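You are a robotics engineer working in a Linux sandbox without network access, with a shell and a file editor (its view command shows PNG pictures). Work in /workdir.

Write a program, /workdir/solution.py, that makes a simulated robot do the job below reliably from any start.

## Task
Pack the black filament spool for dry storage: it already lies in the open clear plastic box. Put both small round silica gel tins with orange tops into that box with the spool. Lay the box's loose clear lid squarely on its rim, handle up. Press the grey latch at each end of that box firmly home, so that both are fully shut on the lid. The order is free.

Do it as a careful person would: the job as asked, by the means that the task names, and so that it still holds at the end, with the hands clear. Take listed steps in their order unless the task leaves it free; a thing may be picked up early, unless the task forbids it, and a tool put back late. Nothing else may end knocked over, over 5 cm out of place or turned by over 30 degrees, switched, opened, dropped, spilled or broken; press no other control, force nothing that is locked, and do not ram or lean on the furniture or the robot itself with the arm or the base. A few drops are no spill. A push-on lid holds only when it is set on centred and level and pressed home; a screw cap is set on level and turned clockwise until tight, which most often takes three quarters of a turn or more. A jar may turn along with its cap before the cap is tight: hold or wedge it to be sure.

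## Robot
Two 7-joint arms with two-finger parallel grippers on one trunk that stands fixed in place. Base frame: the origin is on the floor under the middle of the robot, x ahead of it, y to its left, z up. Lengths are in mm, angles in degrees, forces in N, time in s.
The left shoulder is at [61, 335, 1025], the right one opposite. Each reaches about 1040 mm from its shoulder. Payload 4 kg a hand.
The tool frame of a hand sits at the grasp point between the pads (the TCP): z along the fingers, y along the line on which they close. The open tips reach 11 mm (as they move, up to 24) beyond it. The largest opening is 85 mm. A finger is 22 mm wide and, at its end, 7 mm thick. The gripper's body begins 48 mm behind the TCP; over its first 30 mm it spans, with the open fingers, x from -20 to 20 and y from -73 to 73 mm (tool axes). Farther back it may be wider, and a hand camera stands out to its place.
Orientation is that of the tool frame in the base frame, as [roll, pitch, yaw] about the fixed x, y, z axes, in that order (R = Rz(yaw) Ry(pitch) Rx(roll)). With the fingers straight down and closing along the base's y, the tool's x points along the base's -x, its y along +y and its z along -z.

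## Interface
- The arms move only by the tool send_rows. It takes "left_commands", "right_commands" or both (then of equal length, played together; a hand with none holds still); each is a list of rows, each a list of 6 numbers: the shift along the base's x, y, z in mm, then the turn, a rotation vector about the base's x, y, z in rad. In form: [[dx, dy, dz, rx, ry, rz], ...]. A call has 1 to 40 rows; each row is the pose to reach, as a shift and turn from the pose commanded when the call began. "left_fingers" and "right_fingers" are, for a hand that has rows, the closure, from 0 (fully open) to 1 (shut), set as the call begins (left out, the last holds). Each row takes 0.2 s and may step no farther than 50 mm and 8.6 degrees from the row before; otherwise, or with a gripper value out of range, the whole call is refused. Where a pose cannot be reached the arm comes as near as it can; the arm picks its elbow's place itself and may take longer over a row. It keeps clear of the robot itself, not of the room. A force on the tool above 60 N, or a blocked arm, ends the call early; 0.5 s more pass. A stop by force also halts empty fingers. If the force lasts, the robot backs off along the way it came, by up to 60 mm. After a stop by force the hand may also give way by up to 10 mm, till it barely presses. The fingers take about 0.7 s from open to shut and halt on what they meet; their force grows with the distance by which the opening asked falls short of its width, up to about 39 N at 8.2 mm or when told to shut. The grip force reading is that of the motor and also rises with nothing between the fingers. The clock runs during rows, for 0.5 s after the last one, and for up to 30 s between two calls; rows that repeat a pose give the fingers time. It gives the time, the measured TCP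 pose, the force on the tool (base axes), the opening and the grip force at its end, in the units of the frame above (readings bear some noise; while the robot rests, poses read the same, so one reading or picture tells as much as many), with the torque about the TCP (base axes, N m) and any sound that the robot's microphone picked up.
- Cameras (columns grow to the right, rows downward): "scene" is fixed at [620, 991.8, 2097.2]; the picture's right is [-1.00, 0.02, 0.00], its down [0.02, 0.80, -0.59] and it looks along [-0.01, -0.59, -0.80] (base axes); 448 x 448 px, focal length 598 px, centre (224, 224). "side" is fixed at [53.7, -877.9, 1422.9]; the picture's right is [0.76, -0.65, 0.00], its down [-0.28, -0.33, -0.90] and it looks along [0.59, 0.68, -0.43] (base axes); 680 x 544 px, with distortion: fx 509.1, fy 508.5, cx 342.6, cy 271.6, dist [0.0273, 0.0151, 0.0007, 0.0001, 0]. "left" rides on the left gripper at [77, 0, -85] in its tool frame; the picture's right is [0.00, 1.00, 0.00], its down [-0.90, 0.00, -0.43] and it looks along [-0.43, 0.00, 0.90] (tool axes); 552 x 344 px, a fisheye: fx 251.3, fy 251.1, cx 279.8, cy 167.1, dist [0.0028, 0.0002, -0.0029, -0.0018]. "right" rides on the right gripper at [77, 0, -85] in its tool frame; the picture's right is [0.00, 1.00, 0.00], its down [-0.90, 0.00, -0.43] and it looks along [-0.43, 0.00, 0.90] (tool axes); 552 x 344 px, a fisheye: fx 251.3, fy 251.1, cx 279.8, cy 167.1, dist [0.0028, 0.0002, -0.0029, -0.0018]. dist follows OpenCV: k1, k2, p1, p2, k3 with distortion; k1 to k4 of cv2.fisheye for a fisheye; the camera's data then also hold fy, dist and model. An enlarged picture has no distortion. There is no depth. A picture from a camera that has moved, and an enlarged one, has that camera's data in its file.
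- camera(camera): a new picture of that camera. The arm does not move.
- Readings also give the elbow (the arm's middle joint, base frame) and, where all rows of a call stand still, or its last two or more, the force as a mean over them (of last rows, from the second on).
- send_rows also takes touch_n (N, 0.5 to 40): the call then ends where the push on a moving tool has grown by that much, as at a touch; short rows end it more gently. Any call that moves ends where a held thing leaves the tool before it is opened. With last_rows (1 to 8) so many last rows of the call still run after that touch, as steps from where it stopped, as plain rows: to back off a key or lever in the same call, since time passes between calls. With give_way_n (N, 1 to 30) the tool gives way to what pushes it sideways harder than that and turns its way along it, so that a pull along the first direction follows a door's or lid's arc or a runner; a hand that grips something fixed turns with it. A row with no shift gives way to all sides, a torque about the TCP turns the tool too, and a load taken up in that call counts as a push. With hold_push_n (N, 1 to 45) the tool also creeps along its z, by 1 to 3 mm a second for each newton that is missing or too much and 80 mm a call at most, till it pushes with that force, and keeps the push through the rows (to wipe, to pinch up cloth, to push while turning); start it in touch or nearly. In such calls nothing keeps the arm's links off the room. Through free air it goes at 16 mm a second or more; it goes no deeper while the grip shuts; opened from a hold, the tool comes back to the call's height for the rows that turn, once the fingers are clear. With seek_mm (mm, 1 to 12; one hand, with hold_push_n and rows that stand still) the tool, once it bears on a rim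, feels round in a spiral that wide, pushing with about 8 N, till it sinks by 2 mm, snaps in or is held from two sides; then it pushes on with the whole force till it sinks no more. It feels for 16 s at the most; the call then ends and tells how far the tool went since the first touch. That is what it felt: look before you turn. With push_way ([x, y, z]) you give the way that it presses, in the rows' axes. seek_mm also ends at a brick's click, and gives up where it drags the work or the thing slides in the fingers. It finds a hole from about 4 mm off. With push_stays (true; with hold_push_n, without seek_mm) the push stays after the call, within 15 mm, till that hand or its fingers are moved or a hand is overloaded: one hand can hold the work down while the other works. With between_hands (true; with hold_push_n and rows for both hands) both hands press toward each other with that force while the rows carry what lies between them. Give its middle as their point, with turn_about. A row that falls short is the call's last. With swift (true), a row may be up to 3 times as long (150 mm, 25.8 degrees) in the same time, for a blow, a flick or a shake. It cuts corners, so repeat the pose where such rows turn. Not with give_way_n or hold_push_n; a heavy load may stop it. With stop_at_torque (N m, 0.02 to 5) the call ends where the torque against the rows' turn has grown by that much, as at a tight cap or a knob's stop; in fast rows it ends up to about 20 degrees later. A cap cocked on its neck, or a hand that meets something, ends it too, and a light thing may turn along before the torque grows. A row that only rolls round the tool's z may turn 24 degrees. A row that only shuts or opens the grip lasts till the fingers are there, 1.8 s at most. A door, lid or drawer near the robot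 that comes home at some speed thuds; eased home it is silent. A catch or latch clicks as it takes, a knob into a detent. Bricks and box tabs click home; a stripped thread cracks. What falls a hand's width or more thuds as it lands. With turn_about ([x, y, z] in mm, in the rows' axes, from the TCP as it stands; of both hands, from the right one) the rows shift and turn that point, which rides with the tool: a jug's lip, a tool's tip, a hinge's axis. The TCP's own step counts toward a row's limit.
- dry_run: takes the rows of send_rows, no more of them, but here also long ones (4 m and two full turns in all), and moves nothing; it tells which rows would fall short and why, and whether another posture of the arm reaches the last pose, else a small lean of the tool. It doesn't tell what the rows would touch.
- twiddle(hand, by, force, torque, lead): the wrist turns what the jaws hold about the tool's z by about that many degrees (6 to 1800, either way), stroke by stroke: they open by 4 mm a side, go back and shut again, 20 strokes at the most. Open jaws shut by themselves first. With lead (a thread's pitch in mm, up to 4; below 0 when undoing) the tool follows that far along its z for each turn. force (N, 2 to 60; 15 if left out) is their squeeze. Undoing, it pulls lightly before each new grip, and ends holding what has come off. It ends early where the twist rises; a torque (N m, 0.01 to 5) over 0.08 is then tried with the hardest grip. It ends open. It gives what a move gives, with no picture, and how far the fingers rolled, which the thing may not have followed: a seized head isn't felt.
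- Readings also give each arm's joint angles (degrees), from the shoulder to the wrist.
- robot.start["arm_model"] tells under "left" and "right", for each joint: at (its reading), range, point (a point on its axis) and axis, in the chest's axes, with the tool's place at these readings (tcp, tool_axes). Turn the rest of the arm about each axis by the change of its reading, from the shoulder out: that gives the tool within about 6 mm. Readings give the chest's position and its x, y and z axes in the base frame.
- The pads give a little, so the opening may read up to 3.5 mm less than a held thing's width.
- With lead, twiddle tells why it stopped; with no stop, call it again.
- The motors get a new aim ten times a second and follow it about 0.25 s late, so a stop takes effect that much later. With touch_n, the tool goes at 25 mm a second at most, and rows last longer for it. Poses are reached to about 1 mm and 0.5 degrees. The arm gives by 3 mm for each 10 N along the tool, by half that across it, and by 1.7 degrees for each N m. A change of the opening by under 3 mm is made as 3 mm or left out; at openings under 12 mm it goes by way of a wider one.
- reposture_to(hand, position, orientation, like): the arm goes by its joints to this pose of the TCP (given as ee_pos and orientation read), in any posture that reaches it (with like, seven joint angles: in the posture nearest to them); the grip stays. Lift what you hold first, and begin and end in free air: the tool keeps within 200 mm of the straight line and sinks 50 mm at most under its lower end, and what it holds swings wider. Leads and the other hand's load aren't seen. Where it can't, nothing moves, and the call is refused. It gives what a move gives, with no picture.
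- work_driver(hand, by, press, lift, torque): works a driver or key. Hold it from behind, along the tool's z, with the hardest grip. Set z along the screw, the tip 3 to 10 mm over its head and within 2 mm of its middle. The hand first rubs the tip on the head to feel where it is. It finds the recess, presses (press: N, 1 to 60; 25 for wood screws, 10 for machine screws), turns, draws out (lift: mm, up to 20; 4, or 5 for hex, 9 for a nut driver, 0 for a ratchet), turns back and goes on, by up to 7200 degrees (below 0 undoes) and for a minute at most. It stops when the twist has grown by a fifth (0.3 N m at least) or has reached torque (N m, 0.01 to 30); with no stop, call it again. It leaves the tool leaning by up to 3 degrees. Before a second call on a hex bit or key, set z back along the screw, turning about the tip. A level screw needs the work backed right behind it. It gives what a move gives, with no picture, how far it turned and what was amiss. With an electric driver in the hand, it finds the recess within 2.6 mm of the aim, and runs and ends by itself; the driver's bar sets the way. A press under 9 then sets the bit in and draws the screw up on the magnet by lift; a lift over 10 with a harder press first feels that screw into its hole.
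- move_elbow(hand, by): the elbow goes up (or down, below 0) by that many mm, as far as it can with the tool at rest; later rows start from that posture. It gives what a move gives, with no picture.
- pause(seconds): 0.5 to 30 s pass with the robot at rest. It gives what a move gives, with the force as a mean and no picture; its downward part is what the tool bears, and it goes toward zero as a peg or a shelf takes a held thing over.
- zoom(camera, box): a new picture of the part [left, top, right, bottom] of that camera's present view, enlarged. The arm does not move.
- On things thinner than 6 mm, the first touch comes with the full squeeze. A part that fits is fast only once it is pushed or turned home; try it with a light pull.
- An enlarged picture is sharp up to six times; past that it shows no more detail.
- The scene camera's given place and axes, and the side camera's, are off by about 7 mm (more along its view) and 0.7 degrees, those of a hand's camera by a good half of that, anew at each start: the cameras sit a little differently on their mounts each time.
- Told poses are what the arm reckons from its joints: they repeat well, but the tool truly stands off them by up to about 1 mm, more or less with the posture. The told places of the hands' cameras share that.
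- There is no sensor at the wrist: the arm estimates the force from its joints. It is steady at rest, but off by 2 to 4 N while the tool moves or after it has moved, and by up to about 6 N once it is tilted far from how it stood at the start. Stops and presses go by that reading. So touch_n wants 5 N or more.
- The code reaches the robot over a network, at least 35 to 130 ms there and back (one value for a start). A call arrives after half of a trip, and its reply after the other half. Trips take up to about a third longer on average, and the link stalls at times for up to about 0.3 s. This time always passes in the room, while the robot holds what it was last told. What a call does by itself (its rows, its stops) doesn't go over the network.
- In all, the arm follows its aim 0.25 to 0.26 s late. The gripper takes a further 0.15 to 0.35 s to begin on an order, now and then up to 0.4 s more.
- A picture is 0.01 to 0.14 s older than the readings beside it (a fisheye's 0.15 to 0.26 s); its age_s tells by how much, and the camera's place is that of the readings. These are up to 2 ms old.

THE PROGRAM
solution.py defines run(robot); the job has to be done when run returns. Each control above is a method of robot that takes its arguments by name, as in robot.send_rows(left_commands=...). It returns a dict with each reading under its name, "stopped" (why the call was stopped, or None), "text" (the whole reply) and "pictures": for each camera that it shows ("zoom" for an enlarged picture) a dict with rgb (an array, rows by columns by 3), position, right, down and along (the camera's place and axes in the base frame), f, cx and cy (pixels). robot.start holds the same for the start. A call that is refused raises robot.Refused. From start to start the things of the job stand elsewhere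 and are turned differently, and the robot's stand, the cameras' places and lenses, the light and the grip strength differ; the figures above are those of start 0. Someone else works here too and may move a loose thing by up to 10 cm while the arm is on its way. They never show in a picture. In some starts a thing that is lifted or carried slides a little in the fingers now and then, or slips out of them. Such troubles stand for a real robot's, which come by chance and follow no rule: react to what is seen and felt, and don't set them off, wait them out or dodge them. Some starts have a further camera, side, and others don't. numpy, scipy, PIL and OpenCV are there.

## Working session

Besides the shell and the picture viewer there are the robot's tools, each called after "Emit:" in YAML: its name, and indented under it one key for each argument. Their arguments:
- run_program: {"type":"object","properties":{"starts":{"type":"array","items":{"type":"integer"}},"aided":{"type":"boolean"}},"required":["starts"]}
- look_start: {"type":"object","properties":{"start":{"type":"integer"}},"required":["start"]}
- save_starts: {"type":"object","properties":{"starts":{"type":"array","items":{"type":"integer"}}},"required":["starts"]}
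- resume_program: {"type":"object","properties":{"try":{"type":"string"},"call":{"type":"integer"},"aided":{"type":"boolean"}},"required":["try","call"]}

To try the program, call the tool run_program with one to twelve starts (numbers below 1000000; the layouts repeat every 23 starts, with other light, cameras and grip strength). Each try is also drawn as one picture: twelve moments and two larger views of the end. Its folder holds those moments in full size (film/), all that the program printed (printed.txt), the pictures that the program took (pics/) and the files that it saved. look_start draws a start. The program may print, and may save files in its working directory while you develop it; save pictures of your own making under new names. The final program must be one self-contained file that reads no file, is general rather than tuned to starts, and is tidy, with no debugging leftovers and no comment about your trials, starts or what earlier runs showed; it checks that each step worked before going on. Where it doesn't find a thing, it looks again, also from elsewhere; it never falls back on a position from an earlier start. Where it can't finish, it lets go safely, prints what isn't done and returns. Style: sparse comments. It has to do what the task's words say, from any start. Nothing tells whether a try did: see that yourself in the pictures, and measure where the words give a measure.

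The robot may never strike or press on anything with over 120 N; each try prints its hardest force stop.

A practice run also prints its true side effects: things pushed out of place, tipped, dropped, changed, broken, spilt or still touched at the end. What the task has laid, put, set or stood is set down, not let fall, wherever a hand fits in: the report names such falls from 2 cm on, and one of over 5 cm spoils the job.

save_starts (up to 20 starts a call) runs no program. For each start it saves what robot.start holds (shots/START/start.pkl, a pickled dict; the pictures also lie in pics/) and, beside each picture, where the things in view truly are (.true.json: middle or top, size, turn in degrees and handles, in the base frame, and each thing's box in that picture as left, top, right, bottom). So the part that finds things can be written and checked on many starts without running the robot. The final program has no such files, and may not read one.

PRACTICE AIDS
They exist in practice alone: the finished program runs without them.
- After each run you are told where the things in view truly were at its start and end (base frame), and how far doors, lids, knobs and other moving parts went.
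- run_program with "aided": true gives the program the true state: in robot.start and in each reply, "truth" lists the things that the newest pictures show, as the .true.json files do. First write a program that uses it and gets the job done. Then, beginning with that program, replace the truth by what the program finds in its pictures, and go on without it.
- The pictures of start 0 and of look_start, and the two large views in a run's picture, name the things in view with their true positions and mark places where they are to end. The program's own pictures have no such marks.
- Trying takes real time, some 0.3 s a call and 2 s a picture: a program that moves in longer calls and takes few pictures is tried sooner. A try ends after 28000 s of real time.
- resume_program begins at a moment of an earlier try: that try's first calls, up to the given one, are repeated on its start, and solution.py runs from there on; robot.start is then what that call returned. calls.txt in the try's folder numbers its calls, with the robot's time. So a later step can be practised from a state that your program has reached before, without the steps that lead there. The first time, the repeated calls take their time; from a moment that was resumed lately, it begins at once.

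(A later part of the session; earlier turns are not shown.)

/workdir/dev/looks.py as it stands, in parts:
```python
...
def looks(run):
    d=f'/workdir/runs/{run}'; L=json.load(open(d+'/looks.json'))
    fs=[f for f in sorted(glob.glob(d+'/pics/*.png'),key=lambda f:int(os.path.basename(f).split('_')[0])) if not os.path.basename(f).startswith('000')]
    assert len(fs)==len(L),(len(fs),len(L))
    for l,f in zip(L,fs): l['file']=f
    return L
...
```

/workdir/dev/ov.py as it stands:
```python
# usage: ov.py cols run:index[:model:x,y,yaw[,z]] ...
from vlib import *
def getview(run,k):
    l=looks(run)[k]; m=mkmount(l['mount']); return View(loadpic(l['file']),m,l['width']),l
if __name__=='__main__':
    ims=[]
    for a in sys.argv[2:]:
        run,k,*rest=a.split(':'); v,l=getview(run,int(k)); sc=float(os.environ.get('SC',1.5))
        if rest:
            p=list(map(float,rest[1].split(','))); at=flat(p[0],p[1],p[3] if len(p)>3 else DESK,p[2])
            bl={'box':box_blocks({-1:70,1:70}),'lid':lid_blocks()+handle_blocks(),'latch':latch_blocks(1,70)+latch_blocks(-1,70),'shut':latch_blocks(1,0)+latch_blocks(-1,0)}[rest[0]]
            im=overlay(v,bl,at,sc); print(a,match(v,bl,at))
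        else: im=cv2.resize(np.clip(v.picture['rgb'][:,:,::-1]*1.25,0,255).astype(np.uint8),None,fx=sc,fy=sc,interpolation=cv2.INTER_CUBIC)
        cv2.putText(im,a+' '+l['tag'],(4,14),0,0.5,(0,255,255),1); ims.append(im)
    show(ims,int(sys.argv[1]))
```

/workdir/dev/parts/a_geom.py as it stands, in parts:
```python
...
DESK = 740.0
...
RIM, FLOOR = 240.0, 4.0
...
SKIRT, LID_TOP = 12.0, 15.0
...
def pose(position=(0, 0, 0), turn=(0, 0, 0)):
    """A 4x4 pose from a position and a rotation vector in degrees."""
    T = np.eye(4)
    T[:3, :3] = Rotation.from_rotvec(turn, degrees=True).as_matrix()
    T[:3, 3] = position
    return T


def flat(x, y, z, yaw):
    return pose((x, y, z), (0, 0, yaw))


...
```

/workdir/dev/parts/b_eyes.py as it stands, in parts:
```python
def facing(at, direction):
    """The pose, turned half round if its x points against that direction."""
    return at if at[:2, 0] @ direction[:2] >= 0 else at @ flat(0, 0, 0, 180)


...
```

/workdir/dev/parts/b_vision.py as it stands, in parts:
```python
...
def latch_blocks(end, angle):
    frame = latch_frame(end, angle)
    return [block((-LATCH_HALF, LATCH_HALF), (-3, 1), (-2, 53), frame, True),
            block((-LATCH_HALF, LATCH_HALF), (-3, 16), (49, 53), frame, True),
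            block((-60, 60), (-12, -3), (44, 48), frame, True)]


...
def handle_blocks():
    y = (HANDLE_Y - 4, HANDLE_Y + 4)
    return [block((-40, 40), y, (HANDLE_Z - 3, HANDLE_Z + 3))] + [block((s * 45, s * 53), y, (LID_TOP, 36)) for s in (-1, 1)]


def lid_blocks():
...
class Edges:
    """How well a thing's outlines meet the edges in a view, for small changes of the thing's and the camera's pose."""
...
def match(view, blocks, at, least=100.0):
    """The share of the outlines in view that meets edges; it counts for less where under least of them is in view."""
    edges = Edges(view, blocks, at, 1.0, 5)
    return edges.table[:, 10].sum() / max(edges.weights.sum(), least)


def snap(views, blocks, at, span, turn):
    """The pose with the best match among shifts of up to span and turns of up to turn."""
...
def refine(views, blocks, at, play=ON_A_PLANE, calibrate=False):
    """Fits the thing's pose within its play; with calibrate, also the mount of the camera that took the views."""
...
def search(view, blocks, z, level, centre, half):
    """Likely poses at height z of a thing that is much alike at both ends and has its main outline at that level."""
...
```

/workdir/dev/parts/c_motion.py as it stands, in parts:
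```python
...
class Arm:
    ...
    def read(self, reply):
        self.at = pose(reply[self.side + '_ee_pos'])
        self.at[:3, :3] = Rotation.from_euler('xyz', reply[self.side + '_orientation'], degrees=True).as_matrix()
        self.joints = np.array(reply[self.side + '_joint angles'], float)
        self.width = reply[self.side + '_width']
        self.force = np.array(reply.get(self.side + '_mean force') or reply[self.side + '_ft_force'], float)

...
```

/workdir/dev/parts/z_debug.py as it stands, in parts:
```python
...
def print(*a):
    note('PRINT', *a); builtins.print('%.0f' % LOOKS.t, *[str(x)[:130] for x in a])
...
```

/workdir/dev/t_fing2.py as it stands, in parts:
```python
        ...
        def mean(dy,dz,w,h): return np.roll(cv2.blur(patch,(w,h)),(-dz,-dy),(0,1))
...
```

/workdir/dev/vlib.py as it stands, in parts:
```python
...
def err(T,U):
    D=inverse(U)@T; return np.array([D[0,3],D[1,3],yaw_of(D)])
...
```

View /workdir/dev/m.png

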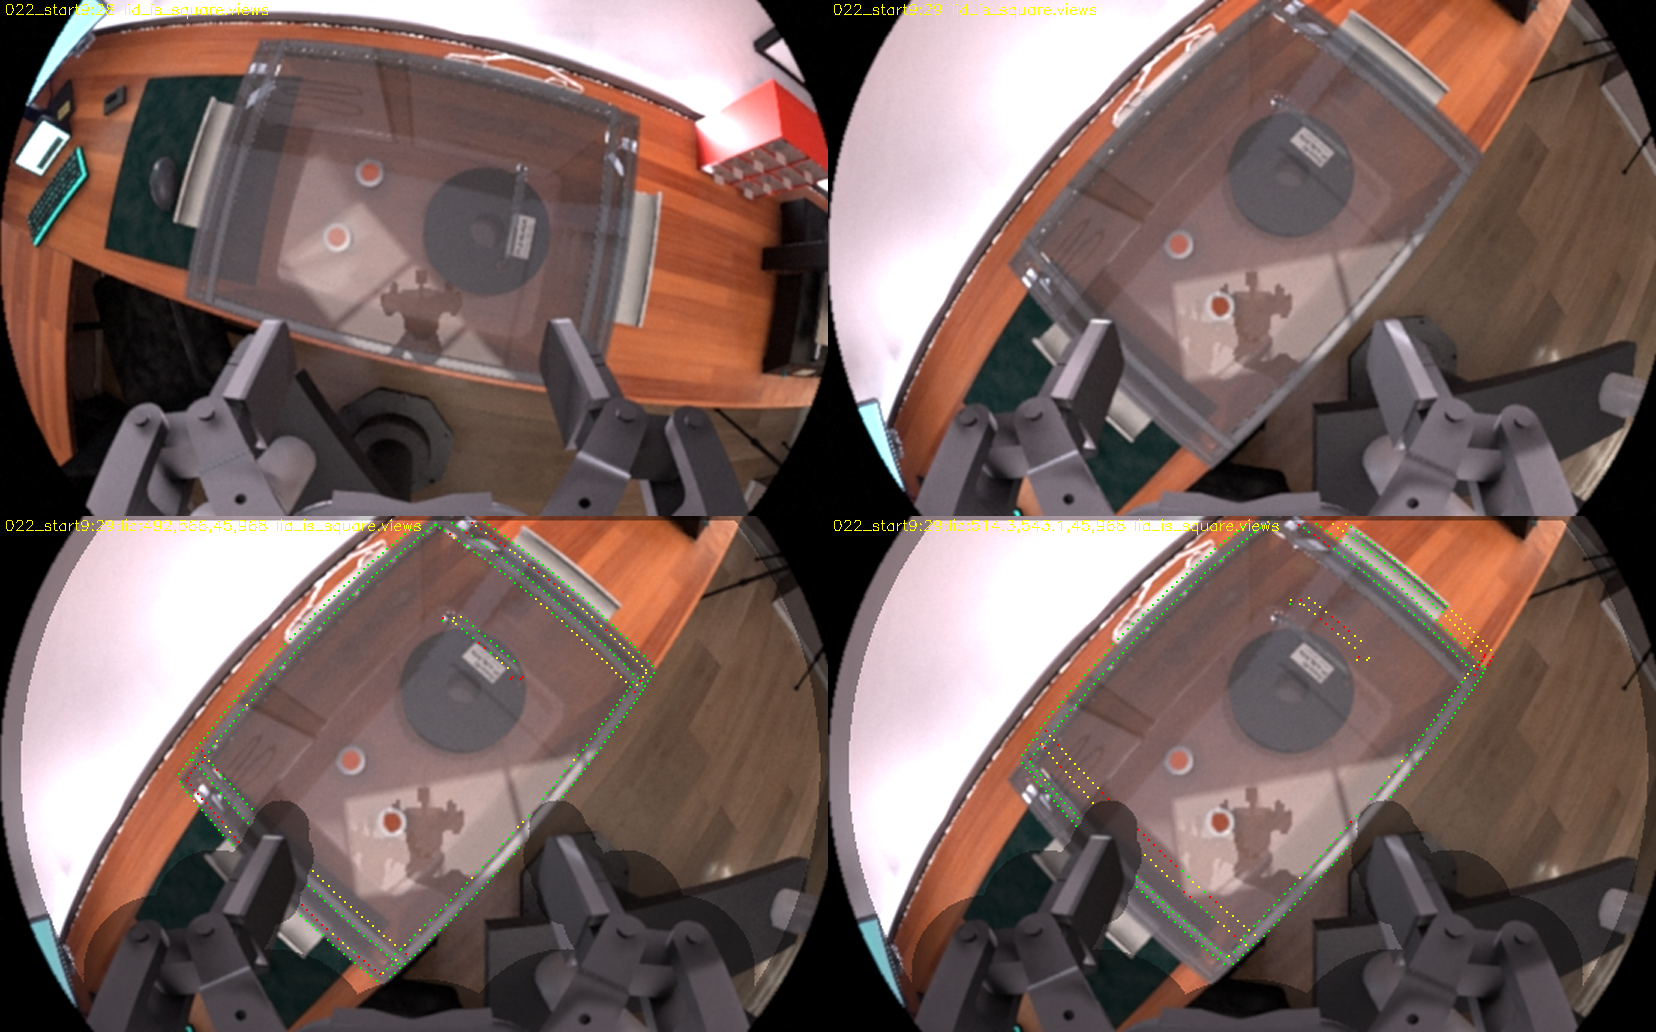

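```bash
cd /workdir/dev; cat > t_l7.py <<'E'
from ov import *
exec(open('parts/b_eyes.py').read())
import re
def clarity(views,at):
    edges = [Edges(view, handle_blocks(), at, 1.0, 5) for view in views]
    return sum(abs(e.table[:, 9:12]).sum() / 3 for e in edges) / max(20, sum(e.weights.sum() for e in edges))
bl=lid_blocks(); lat=latch_blocks(1,70)+latch_blocks(-1,70)
for run in ['021_start1']+['022_start%d'%s for s in (0,4,8,9,10,11,14,20)]:
    L=looks(run); ks=[k for k,l in enumerate(L) if l['tag'].startswith('lid_is_square')]
    ks=ks[1:3] if run=='022_start11' else ks[:2]
    V=[getview(run,k)[0] for k in ks]
    log=open(f'/workdir/runs/{run}/log.txt').read()
    x,y,_,yaw=map(float,re.findall(r'box fit \w+ <(\S+) (\S+) (\S+) \|(\S+)>',log)[-1]); B=flat(x,y,DESK,yaw)
    b=refine(V,lat,snap(V,lat,B,9,1.6)); S=B@flat(0,0,RIM-SKIRT,0)
    joint=lat+[(pose((0,0,RIM-SKIRT))@f,h,o) for f,h,o in bl]; j=refine(V,joint,snap(V,joint,B,9,1.6))
    C=[refine(V,bl,snap(V,bl,facing(c,S[:3,0]),9,1.6)) for c in [S,*search(V[-1],bl,S[2,3],S[2,3]+18,S[:3,3],110)]]
    print(run,'box',err(b,B),'joint',err(j,B))
    for c in C:
        m=np.mean([match(v,bl,c,450) for v in V])
        if m>.3: print('    ',err(c,b),'%.2f %.2f'%(m,clarity(V,c)))
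E
python3 t_l7.py
```

```text
021_start1 box [ 1.41  2.53 -0.28] joint [ 0.07  1.25 -0.14]
     [-1.7  -1.58  0.16] 0.49 0.64
     [-1.63 -1.69  0.14] 0.49 0.64
     [ -1.76 -32.59  -0.  ] 0.43 0.13
     [-48.07  -1.89   0.31] 0.32 0.49
     [-2.44 31.46  0.22] 0.36 0.18
022_start0 box [1.43 1.08 0.02] joint [-0.58  0.29  0.22]
     [-2.28 -0.85  0.34] 0.52 0.62
     [-2.22 -0.91  0.33] 0.52 0.61
     [ -2.18 -31.85   0.35] 0.47 0.13
     [-3.05 30.97 -0.04] 0.36 0.19
     [-47.29  -1.53   0.99] 0.32 0.51
022_start4 box [-0.47 -1.58  0.19] joint [-0.17 -2.81  0.29]
     [0.4  2.22 0.12] 0.61 0.62
     [0.28 2.11 0.08] 0.61 0.63
     [  0.36 -32.35   0.12] 0.60 0.16
     [ 0.23 32.7   0.29] 0.58 0.18
     [46.44  1.68 -0.35] 0.42 0.39
     [ 46.72 -32.61  -0.03] 0.41 0.12
022_start8 box [ 4.16 -1.1   0.49] joint [2.51 1.1  0.51]
     [-1.78  2.89 -0.1 ] 0.51 0.67
     [-1.78  2.89 -0.1 ] 0.51 0.67
     [ -1.92 -29.49  -0.25] 0.46 0.13
     [-33.23   3.32   0.15] 0.33 0.52
     [-2.48 34.04  0.08] 0.42 0.20
022_start9 box [-2.53  2.67 -0.24] joint [-0.9   1.34 -0.07]
     [ 1.42 -1.75  0.23] 0.56 0.40
     [ 1.3  -1.66  0.21] 0.56 0.41
     [  1.77 -31.96  -0.06] 0.57 0.17
     [ 1.05 32.87  0.28] 0.52 0.22
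     [49.46 -1.47  0.44] 0.39 0.26
     [ 48.72 -31.9   -0.21] 0.40 0.12
022_start10 box [ 1.49 -2.79  0.28] joint [ 0.14 -1.38  0.05]
     [-1.49  3.63 -0.27] 0.52 0.66
     [-1.57  3.61 -0.23] 0.52 0.66
     [ -1.59 -29.41  -0.33] 0.47 0.13
     [-1.41 32.85  0.04] 0.45 0.20
     [-36.53   2.76  -1.12] 0.33 0.49
022_start11 box [-1.79  7.57  0.5 ] joint [-1.7   6.    0.81]
     [ 0.12 -2.17  0.56] 0.58 0.64
     [ 0.24 -2.27  0.49] 0.58 0.63
     [  0.53 -32.37   0.32] 0.53 0.17
     [-0.34 31.61  0.56] 0.51 0.10
022_start14 box [0.48 0.67 0.35] joint [ 2.36 -1.16  0.25]
     [ 1.74 -3.15 -0.08] 0.60 0.69
     [ 1.82 -3.14 -0.08] 0.60 0.69
     [ 1.71 30.5   0.11] 0.56 0.22
     [  1.7  -33.76  -0.27] 0.57 0.16
     [45.82 -2.99 -0.21] 0.41 0.47
     [ 45.44 -34.09  -0.33] 0.41 0.13
022_start20 box [ 2.03  0.73 -0.28] joint [ 2.55  0.2  -0.15]
     [-2.14 -1.13  0.06] 0.53 0.61
     [ 0.29 -0.8   0.15] 0.53 0.62
     [  0.63 -31.88   0.14] 0.47 0.14
     [-2.51 29.96 -0.04] 0.40 0.15
     [-48.31  -1.08  -0.01] 0.32 0.52
```

```bash
cd /workdir/dev; ls; wc -l parts/*; cat parts/a_geom.py parts/b_vision.py
```

```text
brief.py
build.py
callof.py
common.py
data.py
e_lever.py
e_rev.py
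e_seat.py
ed.py
exp.sh
fake.py
full.py
kin.py
lib0.py
log.txt
looks.json
looks.py
m.png
m1.png
m_left_0.png
m_left_1.png
m_right_0.png
m_right_1.png
m_scene_0.png
m_scene_1.png
m_side_0.png
m_side_1.png
meas.py
mont.py
mounts_fit.pkl
mounts_tin.pkl
o0.txt
o1.txt
ov.py
parts
parts_aided
sino.py
t_c0.py
t_c1.py
t_c2.py
t_fing.py
t_fing2.py
t_grey.py
t_h1.py
t_h2.py
t_ik.py
t_ik2.py
t_l1.py
t_l2.py
t_l3.py
t_l4.py
t_l5.py
t_l6.py
t_l7.py
t_latchpic.py
t_lay.py
t_mount.py
t_shape.py
t_tin.py
t_tin2.py
t_tin3.py
t_tin4.py
t_tin5.py
t_tin6.py
t_v1.py
t_v2.py
t_v3.py
tomo.py
tri.py
vlib.py
  125 parts/a_geom.py
   44 parts/b_aided.py
  129 parts/b_eyes.py
  304 parts/b_vision.py
  314 parts/c_motion.py
  452 parts/d_job.py
   37 parts/z_debug.py
 1405 total
"""Puts both silica gel tins into the storage box, lays the lid on and presses both latches home."""
import itertools

import cv2
import numpy as np
from scipy.linalg import block_diag
from scipy.ndimage import gaussian_filter1d, minimum_filter, minimum_filter1d
from scipy.spatial.transform import Rotation

# Box frame: origin under its middle, x across, y along. Lid frame: likewise, with the handle at -y.
DESK = 740.0
BOX_HALF = np.array([166.5, 244.0])
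FLOOR_HALF = np.array([142.5, 215.0])
RIM, FLOOR = 240.0, 4.0
PIVOT_Y, PIVOT_Z, LATCH_HALF, LATCH_OPEN = 252.0, 200.0, 85.5, 70.0
LID_HALF = np.array([171.5, 249.0])
SKIRT, LID_TOP = 12.0, 15.0
HANDLE_Y, HANDLE_Z, POST = -100.0, 43.0, 50.0
TIN_RADIUS, TIN_HEIGHT = 24.0, 22.0
SPOOL_RADIUS, SPOOL_TOP = 100.0, 66.0
TRAVEL = DESK + RIM + 130
UP = np.array([0.0, 0.0, 1.0])
SIDES = ('left', 'right')


class Trouble(Exception):
    """A step did not work out."""


class Impasse(Trouble):
    """A step found nothing that it could do."""


def pose(position=(0, 0, 0), turn=(0, 0, 0)):
    """A 4x4 pose from a position and a rotation vector in degrees."""
    T = np.eye(4)
    T[:3, :3] = Rotation.from_rotvec(turn, degrees=True).as_matrix()
    T[:3, 3] = position
    return T


def flat(x, y, z, yaw):
    return pose((x, y, z), (0, 0, yaw))


def tool(position, heading, lean, roll=0.0):
    """Fingers down, camera towards the heading, then the tips leant that way and rolled to its left."""
    return (flat(*position, heading) @ pose(turn=(roll, 0, 0)) @ pose(turn=(0, -lean, 0))
            @ np.diag([1.0, -1.0, -1.0, 1.0]))


def shifted(T, by):
    return pose(by) @ T


def raised(T, z):
    return shifted(T, (z - T[2, 3]) * UP)


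def drawn_back(T, z):
    """The tool pose drawn back along its fingers to that height."""
    return shifted(T, T[:3, 2] * (z - T[2, 3]) / T[2, 2])


def apply(T, points):
    return np.asarray(points, float) @ T[:3, :3].T + T[:3, 3]


def inverse(T):
    return np.linalg.inv(T)


def yaw_of(T):
    return np.degrees(np.arctan2(T[1, 0], T[0, 0]))


def tilt_of(T):
    return np.degrees(np.arccos(np.clip(T[2, 2], -1, 1)))


def bearing(v):
    return np.degrees(np.arctan2(v[1], v[0]))


def towards(heading):
    return np.array([np.cos(np.radians(heading)), np.sin(np.radians(heading)), 0.0])


def wrap(angle):
    return (angle + 180.0) % 360.0 - 180.0


def difference(A, B):
    """Shift and rotation vector (rad) from A to B; either may be a stack of poses."""
    turn = B[..., :3, :3] @ np.swapaxes(A[..., :3, :3], -1, -2)
    return B[..., :3, 3] - A[..., :3, 3], Rotation.from_matrix(turn).as_rotvec()


def apart(A, B):
    shift, turn = difference(A, B)
    return np.linalg.norm(shift, axis=-1), np.degrees(np.linalg.norm(turn, axis=-1))


def between(A, B, share):
    shift, turn = difference(A, B)
    T = np.array(A)
    T[..., :3, 3] += share * shift
    T[..., :3, :3] = Rotation.from_rotvec(share * turn).as_matrix() @ A[..., :3, :3]
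    return T


def outline(half, z=0.0, count=9):
    along = np.linspace(-1, 1, count)
    unit = [(a, s) for s in (-1, 1) for a in along] + [(s, a) for s in (-1, 1) for a in along]
    return np.c_[np.array(unit) * half, np.full(len(unit), z)]


def latch_frame(end, angle):
    """In the box frame: origin on the hinge, y inward and z up the plate of the latch at that end."""
    return flat(0, end * PIVOT_Y, PIVOT_Z, 90 * (end + 1)) @ pose(turn=(angle, 0, 0))


CAMERA_LEAN = 25.4
CAMERA = pose((77, 0, -85), (0, -CAMERA_LEAN, 0)) @ pose(turn=(0, 0, 90))



GREY = np.float32([99.5, 94, 103])
ON_A_PLANE = (100, 100, 0.001, 0.001, 0.001, 30)
NUDGES = [pose(*(0.01 * unit).reshape(2, 3)) for unit in np.eye(6)]


def block(x, y, z, frame=np.eye(4), opaque=False):
    """A block from its ranges in a frame: its pose, its half size and whether it is opaque."""
    low, high = np.array([x, y, z], float).T
    return frame @ pose((low + high) / 2), abs(high - low) / 2, opaque


def latch_blocks(end, angle):
    frame = latch_frame(end, angle)
    return [block((-LATCH_HALF, LATCH_HALF), (-3, 1), (-2, 53), frame, True),
            block((-LATCH_HALF, LATCH_HALF), (-3, 16), (49, 53), frame, True),
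            block((-60, 60), (-12, -3), (44, 48), frame, True)]


def box_blocks(angles):
    (x, y), z = BOX_HALF - 1.2, (RIM - 6, RIM - 1)
    bars = [block((s * x, s * (x - 8.5)), (-y, y), z) for s in (-1, 1)]
    bars += [block((-x, x), (s * y, s * (y - 8.5)), z) for s in (-1, 1)]
    return bars + [b for end in (-1, 1) for b in latch_blocks(end, angles[end])]


def handle_blocks():
    y = (HANDLE_Y - 4, HANDLE_Y + 4)
    return [block((-40, 40), y, (HANDLE_Z - 3, HANDLE_Z + 3))] + [block((s * 45, s * 53), y, (LID_TOP, 36)) for s in (-1, 1)]


def lid_blocks():
    (x, y), blocks = LID_HALF, []
    for s in (-1, 1):
        blocks += [block((s * 156, s * 170.3), (-212, 212), (16, 21)), block((-x, x), (s * 199, s * 212.5), (17, 22)),
                   block((-x, x), (s * (y - 3.5), s * y), (2, LID_TOP))]
        blocks += [block((s * (x - 6), s * x), (t * 212, t * y), (2, LID_TOP)) for t in (-1, 1)]
    return blocks


def crosses(eye, points, blocks):
    """Whether the sight line to each point meets one of the blocks: before the point, and anywhere."""
    before, anywhere = np.zeros((2, len(points)), bool)
    for frame, half, _ in blocks:
        start = apply(inverse(frame), eye)
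        way = apply(inverse(frame), points) - start + 1e-9
        ends = np.stack([(-half - start) / way, (half - start) / way])
        enter, leave = ends.min(0).max(1), ends.max(0).min(1)
        anywhere |= enter < leave
        before |= (enter < leave) & (enter < 1)
    return before, anywhere


def silhouette(blocks, eye, spacing=8.0):
    """Points on the blocks' outlines as seen from the eye: place, direction, way inward and opacity."""
    parts = []
    for frame, half, opaque in blocks:
        local = apply(inverse(frame), eye)
        for axis, first, second in itertools.product(range(3), (-1, 1), (-1, 1)):
            corner = half * np.roll([0, first, second], axis)
            if half[axis] >= spacing and (local * corner > corner ** 2).sum() == 1:
                count = int(2 * half[axis] / spacing)
                along = (np.arange(count) - (count - 1) / 2)[:, None] * spacing * frame[:3, axis]
                inward = -frame[:3, :3] @ corner / np.linalg.norm(corner)
                parts.append(np.c_[apply(frame, corner) + along, np.tile([*frame[:3, axis], *inward, opaque], (count, 1))])
    points, ways, inward, opaque = np.split(np.concatenate(parts), [3, 6, 9], axis=1)
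    opaque = opaque[:, 0] > 0
    sight = points - eye
    outward = np.cross(ways, sight)
    outward *= -np.sign((outward * inward).sum(1, keepdims=True)) / np.linalg.norm(outward, axis=1, keepdims=True)
    before, anywhere = crosses(eye, points + 1.5 * outward, [b for b in blocks if b[2]])
    shown = ~np.where(opaque, anywhere, before)
    return points[shown], ways[shown], -outward[shown], opaque[shown]


class Mount:
    """How a camera sits off its told place: shift and turn, with what is expected of them and how firmly."""

    def __init__(self, shift, turn):
        self.offset, self.expected = np.zeros((2, 6))
        self.firmness = np.diag(np.repeat([shift, turn], 3) ** -2.0) * 5

    def use_fingers(self, view):
        """Takes in where the light strips on the open fingers lie in a hand camera's picture."""
        for side in (-1, 1):
            strip = np.array([11, side * 46.2, -8.6])
            y, z = np.meshgrid(np.arange(-88, 89) / 4, np.arange(-168, 169) / 4)
            pixels = view.pixels(apply(inverse(CAMERA), strip + np.stack([0 * y, y, z], -1)))
            patch = sample(view.light, pixels)

            def edge(size, axis, inside, outside):
                mean = cv2.blur(patch, size)
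                return np.sqrt(np.maximum(0, np.roll(mean, inside, axis) - np.roll(mean, outside, axis)))

            score = sum(edge((7, 131), 1, 7 * s, 16 * s) + 0.6 * edge((17, 7), 0, 65 * s, 75 * s) for s in (-1, 1))
            score = cv2.GaussianBlur(score, (0, 0), 1.5)[80:-80, 20:-20]
            if score.max() > 1.5:
                seen = pixels[80:-80, 20:-20].reshape(-1, 2)[score.argmax()]
                told, *moved = (view.pixels(apply(inverse(CAMERA @ N), strip)) for N in [np.eye(4), *NUDGES])
                slopes = 100 * (np.array(moved) - told)
                firmness = self.firmness + 30 * slopes @ slopes.T
                self.expected = np.linalg.solve(firmness, self.firmness @ self.expected + 30 * slopes @ (seen - told))
                self.offset, self.firmness = self.expected, firmness


class View:
    """A picture with its camera. Clear plastic shows as a pull towards grey, a latch as a light patch."""

    def __init__(self, picture, mount, opening=None):
        self.picture, self.mount = picture, mount
        self.told = np.eye(4)
        self.told[:3] = np.array([picture[k] for k in ('right', 'down', 'along', 'position')], float).T
        self.free = np.zeros(picture['rgb'].shape[:2], np.uint8)
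        self.free[3:-3, 3:-3] = 1
        if picture.get('model') == 'fisheye':
            rows, columns = np.indices(self.free.shape)
            self.free[np.hypot(columns - picture['cx'], rows - picture['cy']) > 1.06 * picture['f']] = 0
        if opening is not None:
            for *centre, radius in hand_balls(opening):
                place = apply(inverse(CAMERA), centre)
                if place[2] > 20:
                    size = picture['f'] * np.arcsin(min(1.0, (radius + 4) / np.linalg.norm(place)))
                    cv2.circle(self.free, tuple(int(v) for v in self.pixels(place)), int(size), 0, -1)
        rgb = cv2.GaussianBlur(picture['rgb'].astype(np.float32), (0, 0), 0.7)
        self.rgb = rgb * np.float32(85 / max(np.median(rgb.mean(-1)[self.free > 0]), 5))
        tint = self.rgb - GREY
        tint -= 0.2 * tint.mean(-1, keepdims=True)
        self.veil = -np.log(np.linalg.norm(tint, axis=-1) + 12)
        self.light = np.log(self.rgb.min(-1) + 15)

    @property
    def pose(self):
        return self.told @ pose(*self.mount.offset.reshape(2, 3))

    def pixels(self, local):
        """Where points that are given in the camera's frame lie in the picture."""
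        picture, (x, y, z) = self.picture, np.moveaxis(local, -1, 0)
        if picture.get('model') == 'fisheye':
            radius = np.hypot(x, y) + 1e-9
            angle = np.minimum(np.arctan2(radius, z), 1.5)
            scale = angle * np.polyval([*picture['dist'][::-1], 1], angle ** 2) / radius
            x, y = x * scale, y * scale
        else:
            x, y = np.clip(np.array([x, y]) / np.maximum(z, 1), -1.5, 1.5)
            if picture.get('dist') is not None:
                (k1, k2, p1, p2, k3), r2 = picture['dist'], np.minimum(x * x + y * y, 1)
                gain = 1 + r2 * (k1 + r2 * (k2 + r2 * k3))
                x, y = x * gain + 2 * p1 * x * y + p2 * (r2 + 2 * x * x), y * gain + 2 * p2 * x * y + p1 * (r2 + 2 * y * y)
        return np.stack([picture['cx'] + picture['f'] * x, picture['cy'] + picture.get('fy', picture['f']) * y], -1) - 0.5

    def project(self, points):
        return self.pixels(apply(inverse(self.pose), points))


def sample(image, pixels):
    pixels = pixels.astype(np.float32)
    grid = pixels.reshape(len(pixels), -1, 2)
    return cv2.remap(image, grid, None, cv2.INTER_LINEAR).reshape(pixels.shape[:-1] + image.shape[2:])


class Edges:
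    """How well a thing's outlines meet the edges in a view, for small changes of the thing's and the camera's pose."""

    def __init__(self, view, blocks, at, blur, reach):
        to_camera = inverse(view.pose) @ at
        points, ways, inward, opaque = silhouette(blocks, inverse(to_camera)[:3, 3])
        local = apply(to_camera, points)
        pixels = view.pixels(local)
        tangents = view.pixels(apply(to_camera, points + ways)) - pixels
        normals = tangents[:, ::-1] * (1, -1) / (np.linalg.norm(tangents, axis=1, keepdims=True) + 1e-9)
        normals *= np.sign((normals * (view.pixels(apply(to_camera, points + inward)) - pixels)).sum(1, keepdims=True))
        offsets = np.arange(-reach, reach + 0.1, 0.5)
        grid = (pixels[:, None, None] + np.array([-3, -1, 1, 3])[:, None, None] * tangents[:, None, None]
                + offsets[:, None] * normals[:, None, None])
        values = np.where(opaque[:, None], sample(view.light, grid).mean(1), sample(view.veil, grid).mean(1))
        steps = gaussian_filter1d(values, 2 * blur, order=1, mode='nearest') * 5 * blur
        free = minimum_filter1d(sample(view.free, pixels[:, None] + offsets[:, None] * normals[:, None]), 7, mode='nearest')
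        weights = np.where(opaque, 2.0, 1.0) * np.minimum(1, 2.5 * np.linalg.norm(tangents, axis=1))
        self.table = steps / np.hypot(steps, 0.3) * free * weights[:, None]
        self.weights, self.reach, self.pixels = weights * free[:, len(offsets) // 2], reach, pixels
        moved = [apply(to_camera @ N, points) for N in NUDGES] + [apply(inverse(N), local) for N in NUDGES]
        self.slopes = 100 * ((view.pixels(np.array(moved)) - pixels) * normals).sum(-1).T

    def read(self, offsets):
        """The match of each point at these offsets, and its slope."""
        place = np.clip(2 * (offsets + self.reach), 0, self.table.shape[1] - 1.001)
        index, rows = place.astype(int), np.arange(len(self.table))
        low, high = self.table[rows, index], self.table[rows, index + 1]
        return low + (place - index) * (high - low), 2 * (high - low)


def match(view, blocks, at, least=100.0):
    """The share of the outlines in view that meets edges; it counts for less where under least of them is in view."""
    edges = Edges(view, blocks, at, 1.0, 5)
    return edges.table[:, 10].sum() / max(edges.weights.sum(), least)


def snap(views, blocks, at, span, turn):
    """The pose with the best match among shifts of up to span and turns of up to turn."""
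    shifts = np.linspace(-span, span, 2 * int(span / 3) + 1)
    grid = np.array(list(itertools.product(shifts, shifts, np.linspace(-turn, turn, 2 * int(turn / 0.8) + 1))))
    scores = 0
    for view in views:
        edges = Edges(view, blocks, at, 1.5, 30)
        scores = scores + edges.read(grid @ edges.slopes[:, [0, 1, 5]].T)[0].sum(1)
    x, y, yaw = grid[np.argmax(scores)]
    return at @ flat(x, y, 0, yaw)


def refine(views, blocks, at, play=ON_A_PLANE, calibrate=False):
    """Fits the thing's pose within its play; with calibrate, also the mount of the camera that took the views."""
    mount, strain = views[0].mount, np.zeros(12)
    firmness = block_diag(np.diag(np.array(play) ** -2.0), mount.firmness if calibrate else 1e9 * np.eye(6))
    strain[6:] = (mount.offset - mount.expected) * calibrate
    for blur in (2.0, 1.2, 0.8):
        edges, change = [Edges(view, blocks, at, blur, 10) for view in views], np.zeros(12)
        curvature = firmness + sum(e.slopes.T * e.weights @ e.slopes for e in edges) / (2 * blur ** 2)
        for _ in range(20):
            pull = sum(e.read(e.slopes @ change)[1] @ e.slopes for e in edges)
            change += np.linalg.solve(curvature, pull - firmness @ (strain + change))
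        strain += change
        at = at @ pose(change[:3], change[3:6])
        mount.offset = mount.offset + change[6:] * calibrate
    return at


def plan_view(view, image, centre, half, step):
    """The image as it lies on the level plane through centre, x along the columns; also what of it is in view."""
    line = np.arange(-(half // step), half // step + 1) * step
    points = np.stack(np.broadcast_arrays(line, line[:, None], 0.0), -1) + centre
    pixels = view.project(points)
    return sample(image, pixels), sample(view.free, pixels) > 0, points


def search(view, blocks, z, level, centre, half):
    """Likely poses at height z of a thing that is much alike at both ends and has its main outline at that level."""
    step, size, fields = 4.0, 85, []
    centre = np.array([*centre[:2], level])
    for image in (view.veil, view.light):
        plan, free, points = plan_view(view, image, centre, half + size * step, step)
        slope = np.stack(np.gradient(cv2.GaussianBlur(plan, (0, 0), 0.8))[::-1], -1)
        fields.append(slope / np.hypot(np.linalg.norm(slope, axis=-1, keepdims=True), 0.1) * minimum_filter(free, 5)[..., None])
    fields, eye, yaws, scores = np.concatenate(fields, -1).astype(np.float32), view.pose[:3, 3], range(0, 180, 2), []
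    for yaw in yaws:
        at = flat(*centre[:2], z, yaw)
        edge, _, inward, opaque = silhouette(blocks, apply(inverse(at), eye))
        rays = apply(at, [edge, edge + inward]) - eye
        edge, inner = ((eye + rays * (level - eye[2]) / rays[..., 2:] - centre) / step)[..., :2]
        columns, rows = np.clip(np.rint(edge).astype(int) + size, 0, 2 * size).T
        kernel = np.zeros((2 * size + 1, 2 * size + 1, 2, 2), np.float32)
        np.add.at(kernel, (rows, columns, opaque.astype(int)),
                  (inner - edge) / np.linalg.norm(inner - edge, axis=1, keepdims=True) * (1 + opaque[:, None]))
        scores.append(cv2.matchTemplate(fields, kernel.reshape(len(kernel), -1, 4), cv2.TM_CCORR))
    best, points = np.argmax(scores, 0), points[size:-size, size:-size]
    return [flat(*points[p][:2], z, yaws[best[p]]) for p in peaks(np.max(scores, 0), 0, 9)[:5]]


def locate(view, blocks, z, level, centre, half, least=100.0):
    """The best of the likely poses, and its match."""
    found = [refine([view], blocks, snap([view], blocks, at, 12, 2)) for at in search(view, blocks, z, level, centre, half)]
    return max(((at, match(view, blocks, at, least)) for at in found), key=lambda f: f[1], default=(None, 0.0))


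def ring(inner, outer, step, sectors=1):
    """Averaging kernels for the sectors of a ring."""
    line = np.arange(-(outer // step), outer // step + 1) * step
    radius, sector = np.hypot(line, line[:, None]), (bearing((line, line[:, None])) + 180) * sectors // 360 % sectors
    kernels = [((radius >= inner) & (radius <= outer) & (sector == k)).astype(np.float32) for k in range(sectors)]
    return [k / k.sum() for k in kernels]


def peaks(score, least, spacing):
    rows, columns = np.nonzero((score >= least) & (score == cv2.dilate(score, np.ones((spacing, spacing)))))
    return sorted(zip(rows, columns), key=lambda p: -score[p])


def find_tins(view, centre, half):
    """Orange discs in silver rings at the height of centre: their middles and scores, the best first."""
    rgb = view.rgb
    orange = (rgb[..., 0] - rgb[..., 2]) / (rgb[..., 0] + rgb[..., 2] + 30)
    plan, free, points = plan_view(view, orange, centre, half, 2.0)
    plan = np.where(free, plan, 0.15).astype(np.float32)
    inside = np.min([cv2.filter2D(plan, -1, k) for k in ring(0, 13, 2.0, 4)], 0)
    around = np.sort([cv2.filter2D(plan, -1, k) for k in ring(19, 23, 2.0, 8)], 0)
    score, found = np.where(free, inside - around[-2], 0), []
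    for peak in peaks(score, 0.08, 19)[:6]:
        place = points[peak]
        for _ in range(3):
            patch, _, near = plan_view(view, orange, place, 21, 0.5)
            share = np.clip((patch - around[4][peak]) / (inside[peak] - around[4][peak]) * 2 - 0.5, 0, 1)
            share *= np.linalg.norm(near - place, axis=-1) < 20
            place = (near * share[..., None]).sum((0, 1)) / share.sum()
        found.append((place, float(score[peak])))
    return found


def find_spool(view, box):
    """The middle of the darkest disc of the spool's size in the box."""
    plan, free, points = plan_view(view, np.log(view.rgb.max(-1) + 15), apply(box, (0, 0, SPOOL_TOP)), 280, 4.0)
    plan = np.where(free, plan, np.median(plan)).astype(np.float32)
    score = sum(sign * cv2.filter2D(plan, -1, ring(*radii, 4.0)[0]) for sign, radii in ((1, (105, 117)), (-1, (60, 95))))
    fits = np.all(abs(apply(inverse(box), points)[..., :2]) < FLOOR_HALF + 12 - SPOOL_RADIUS, axis=-1)
    return points[fits][score[fits].argmax()]
```

```bash
cd /workdir/dev; cat parts/b_eyes.py
```

```text
def facing(at, direction):
    """The pose, turned half round if its x points against that direction."""
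    return at if at[:2, 0] @ direction[:2] >= 0 else at @ flat(0, 0, 0, 180)


def offset(A, B):
    """How far apart two poses of the box or the lid are at their worst corner, whichever way round they lie."""
    corners = outline(LID_HALF, count=2)
    return np.linalg.norm((apply(A, corners) - apply(facing(B, A[:3, 0]), corners))[:, :2], axis=1).max()


class Eyes:
    """Takes pictures and keeps what they have shown of the box, the spool, the tins and the lid."""

    def __init__(self, robot):
        self.robot = robot
        self.mounts = {name: Mount(3, 0.3) if name in SIDES else Mount(7, 0.7) for name in robot.start['pictures']}
        self.fixed = sorted(name for name in self.mounts if name not in SIDES)
        self.calibrated = set()
        self.box = self.box_in_scene = self.spool = self.lid = None
        self.tins, self.angles = [], {-1: LATCH_OPEN, 1: LATCH_OPEN}

    def look(self, camera, opening=None):
        reply = self.robot.camera(camera=camera)
        view = View(reply['pictures'][camera], self.mounts[camera], opening)
        if camera in SIDES and camera not in self.calibrated and opening > 84:
            view.mount.use_fingers(view)
        LOOKS.add(camera, reply)  # DEBUG
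        return view

    def latches(self):
        return [b for end in (-1, 1) for b in latch_blocks(end, self.angles[end])]

    def sight_box(self, view, centre, half):
        box, score = locate(view, box_blocks(self.angles), DESK, DESK + RIM, centre, half)
        note('box seen', score and box, score)  # DEBUG
        return (facing(box, box[:3, 3]), score) if score > 0 else (None, 0.0)

    def box_guesses(self):
        if self.box is not None:
            yield self.box
        for camera in self.fixed:
            box, score = self.sight_box(self.look(camera), (650, 100), 550)
            if score > 0.3:
                self.box_in_scene = box if camera == 'scene' else self.box_in_scene
                yield box
        for heading in (0, 30, -30, 60, -60):
            yield flat(*(750 * towards(heading))[:2], DESK, heading)

    def fit_box(self, views, camera):
        """Fits the box, its latches and, the first time, that camera's mount. Tells whether every view agrees."""
        for end in (-1, 1):
            self.angles[end] = max(range(0, 91, 10), key=lambda angle: 0.1 * (angle == LATCH_OPEN) + np.mean(
                [match(view, latch_blocks(end, angle), self.box, 20) for view in views]))
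        blocks, before = box_blocks(self.angles), views[0].mount.offset
        self.box = refine(views, blocks, snap(views, blocks, self.box, 9, 1.6))
        self.box = refine(views, blocks, self.box, calibrate=len(views) > 2)
        note('box fit', camera, self.box, [match(view, blocks, self.box) for view in views], [match(view, self.latches(), self.box) for view in views], self.angles)  # DEBUG
        if min(match(view, part, self.box) for view in views for part in (blocks, self.latches())) < 0.3:
            views[0].mount.offset = before
            return False
        if len(views) > 2:
            self.calibrated.add(camera)
        self.spool = find_spool(views[0], self.box)
        return True

    def follow_box(self):
        """Checks from the scene camera whether the box has been moved; if so, gives that motion."""
        if self.box_in_scene is None:
            return None
        view, latches, was = self.look('scene'), self.latches(), self.box_in_scene
        stayed = match(view, latches, refine([view], latches, was))
        now, score = locate(view, latches, DESK, DESK + PIVOT_Z + 20, was[:3, 3], 130)
        note('follow', stayed, score, score and offset(was, now))  # DEBUG
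        if score < max(0.4, stayed + 0.15) or offset(was, now) < 10:
            return None
        self.box_in_scene = facing(now, was[:3, 0])
        motion = self.box @ inverse(was) @ self.box_in_scene @ inverse(self.box)
        self.box, self.spool = motion @ self.box, apply(motion, self.spool)
        return motion

    def in_box(self, point):
        return bool(np.all(abs(apply(inverse(self.box), point)[:2]) < FLOOR_HALF + 10))

    def sight_tins(self, view, centre, half, least=0.2):
        found = find_tins(view, np.array([*centre[:2], DESK + TIN_HEIGHT]), half)
        note('tins', [(top[:2], score) for top, score in found])  # DEBUG
        return [(top - TIN_HEIGHT / 2 * UP, score) for top, score in found if score >= least]

    def add_tins(self, view, centre, half):
        """Keeps the two clearest tins of those known and those in the view."""
        found, self.tins = sorted(self.tins + self.sight_tins(view, centre, half), key=lambda t: -t[1]), []
        for tin, score in found:
            if len(self.tins) < 2 and all(np.linalg.norm(tin - other) > 35 for other, _ in self.tins):
                self.tins.append((tin, score))

    def tin_guesses(self):
        for camera in self.fixed:
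            yield from (tin for tin, _ in self.sight_tins(self.look(camera), self.box[:3, 3], 750, 0.1)[:3])
        for x, y in ((0, 130), (0, -130), (-200, 300), (-200, 0), (-200, -300), (0, 450), (0, -450)):
            yield apply(self.box, (x, y, TIN_HEIGHT))

    def sight_lid(self, view, centre, half, z=DESK):
        lid, score = locate(view, lid_blocks(), z, z + LID_TOP + 3, centre, half, 450)
        note('lid seen', score and lid, score)  # DEBUG
        return lid, score

    def lid_guesses(self):
        if self.lid is not None:
            yield self.lid[:3, 3]
        found = [self.sight_lid(self.look(camera), self.box[:3, 3], 650) for camera in self.fixed]
        for lid, score in sorted(found, key=lambda f: -f[1]):
            if score > 0.15:
                yield lid[:3, 3]
        for x, y in ((0, -500), (0, 500), (-150, -750), (-150, 750), (-380, 0), (380, 0)):
            yield apply(self.box, (x, y, 0))


def handle_first(views, lid):
    """The lid's pose with the handle at the end where the views show it, and how much clearer it is there."""
    def clarity(at):
        edges = [Edges(view, handle_blocks(), at, 1.0, 5) for view in views]
        return sum(abs(e.table[:, 9:12]).sum() / 3 for e in edges) / max(20, sum(e.weights.sum() for e in edges))

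    turned = lid @ flat(0, 0, 0, 180)
    lead = clarity(lid) - clarity(turned)
    return (lid, lead) if lead > 0 else (turned, -lead)
```

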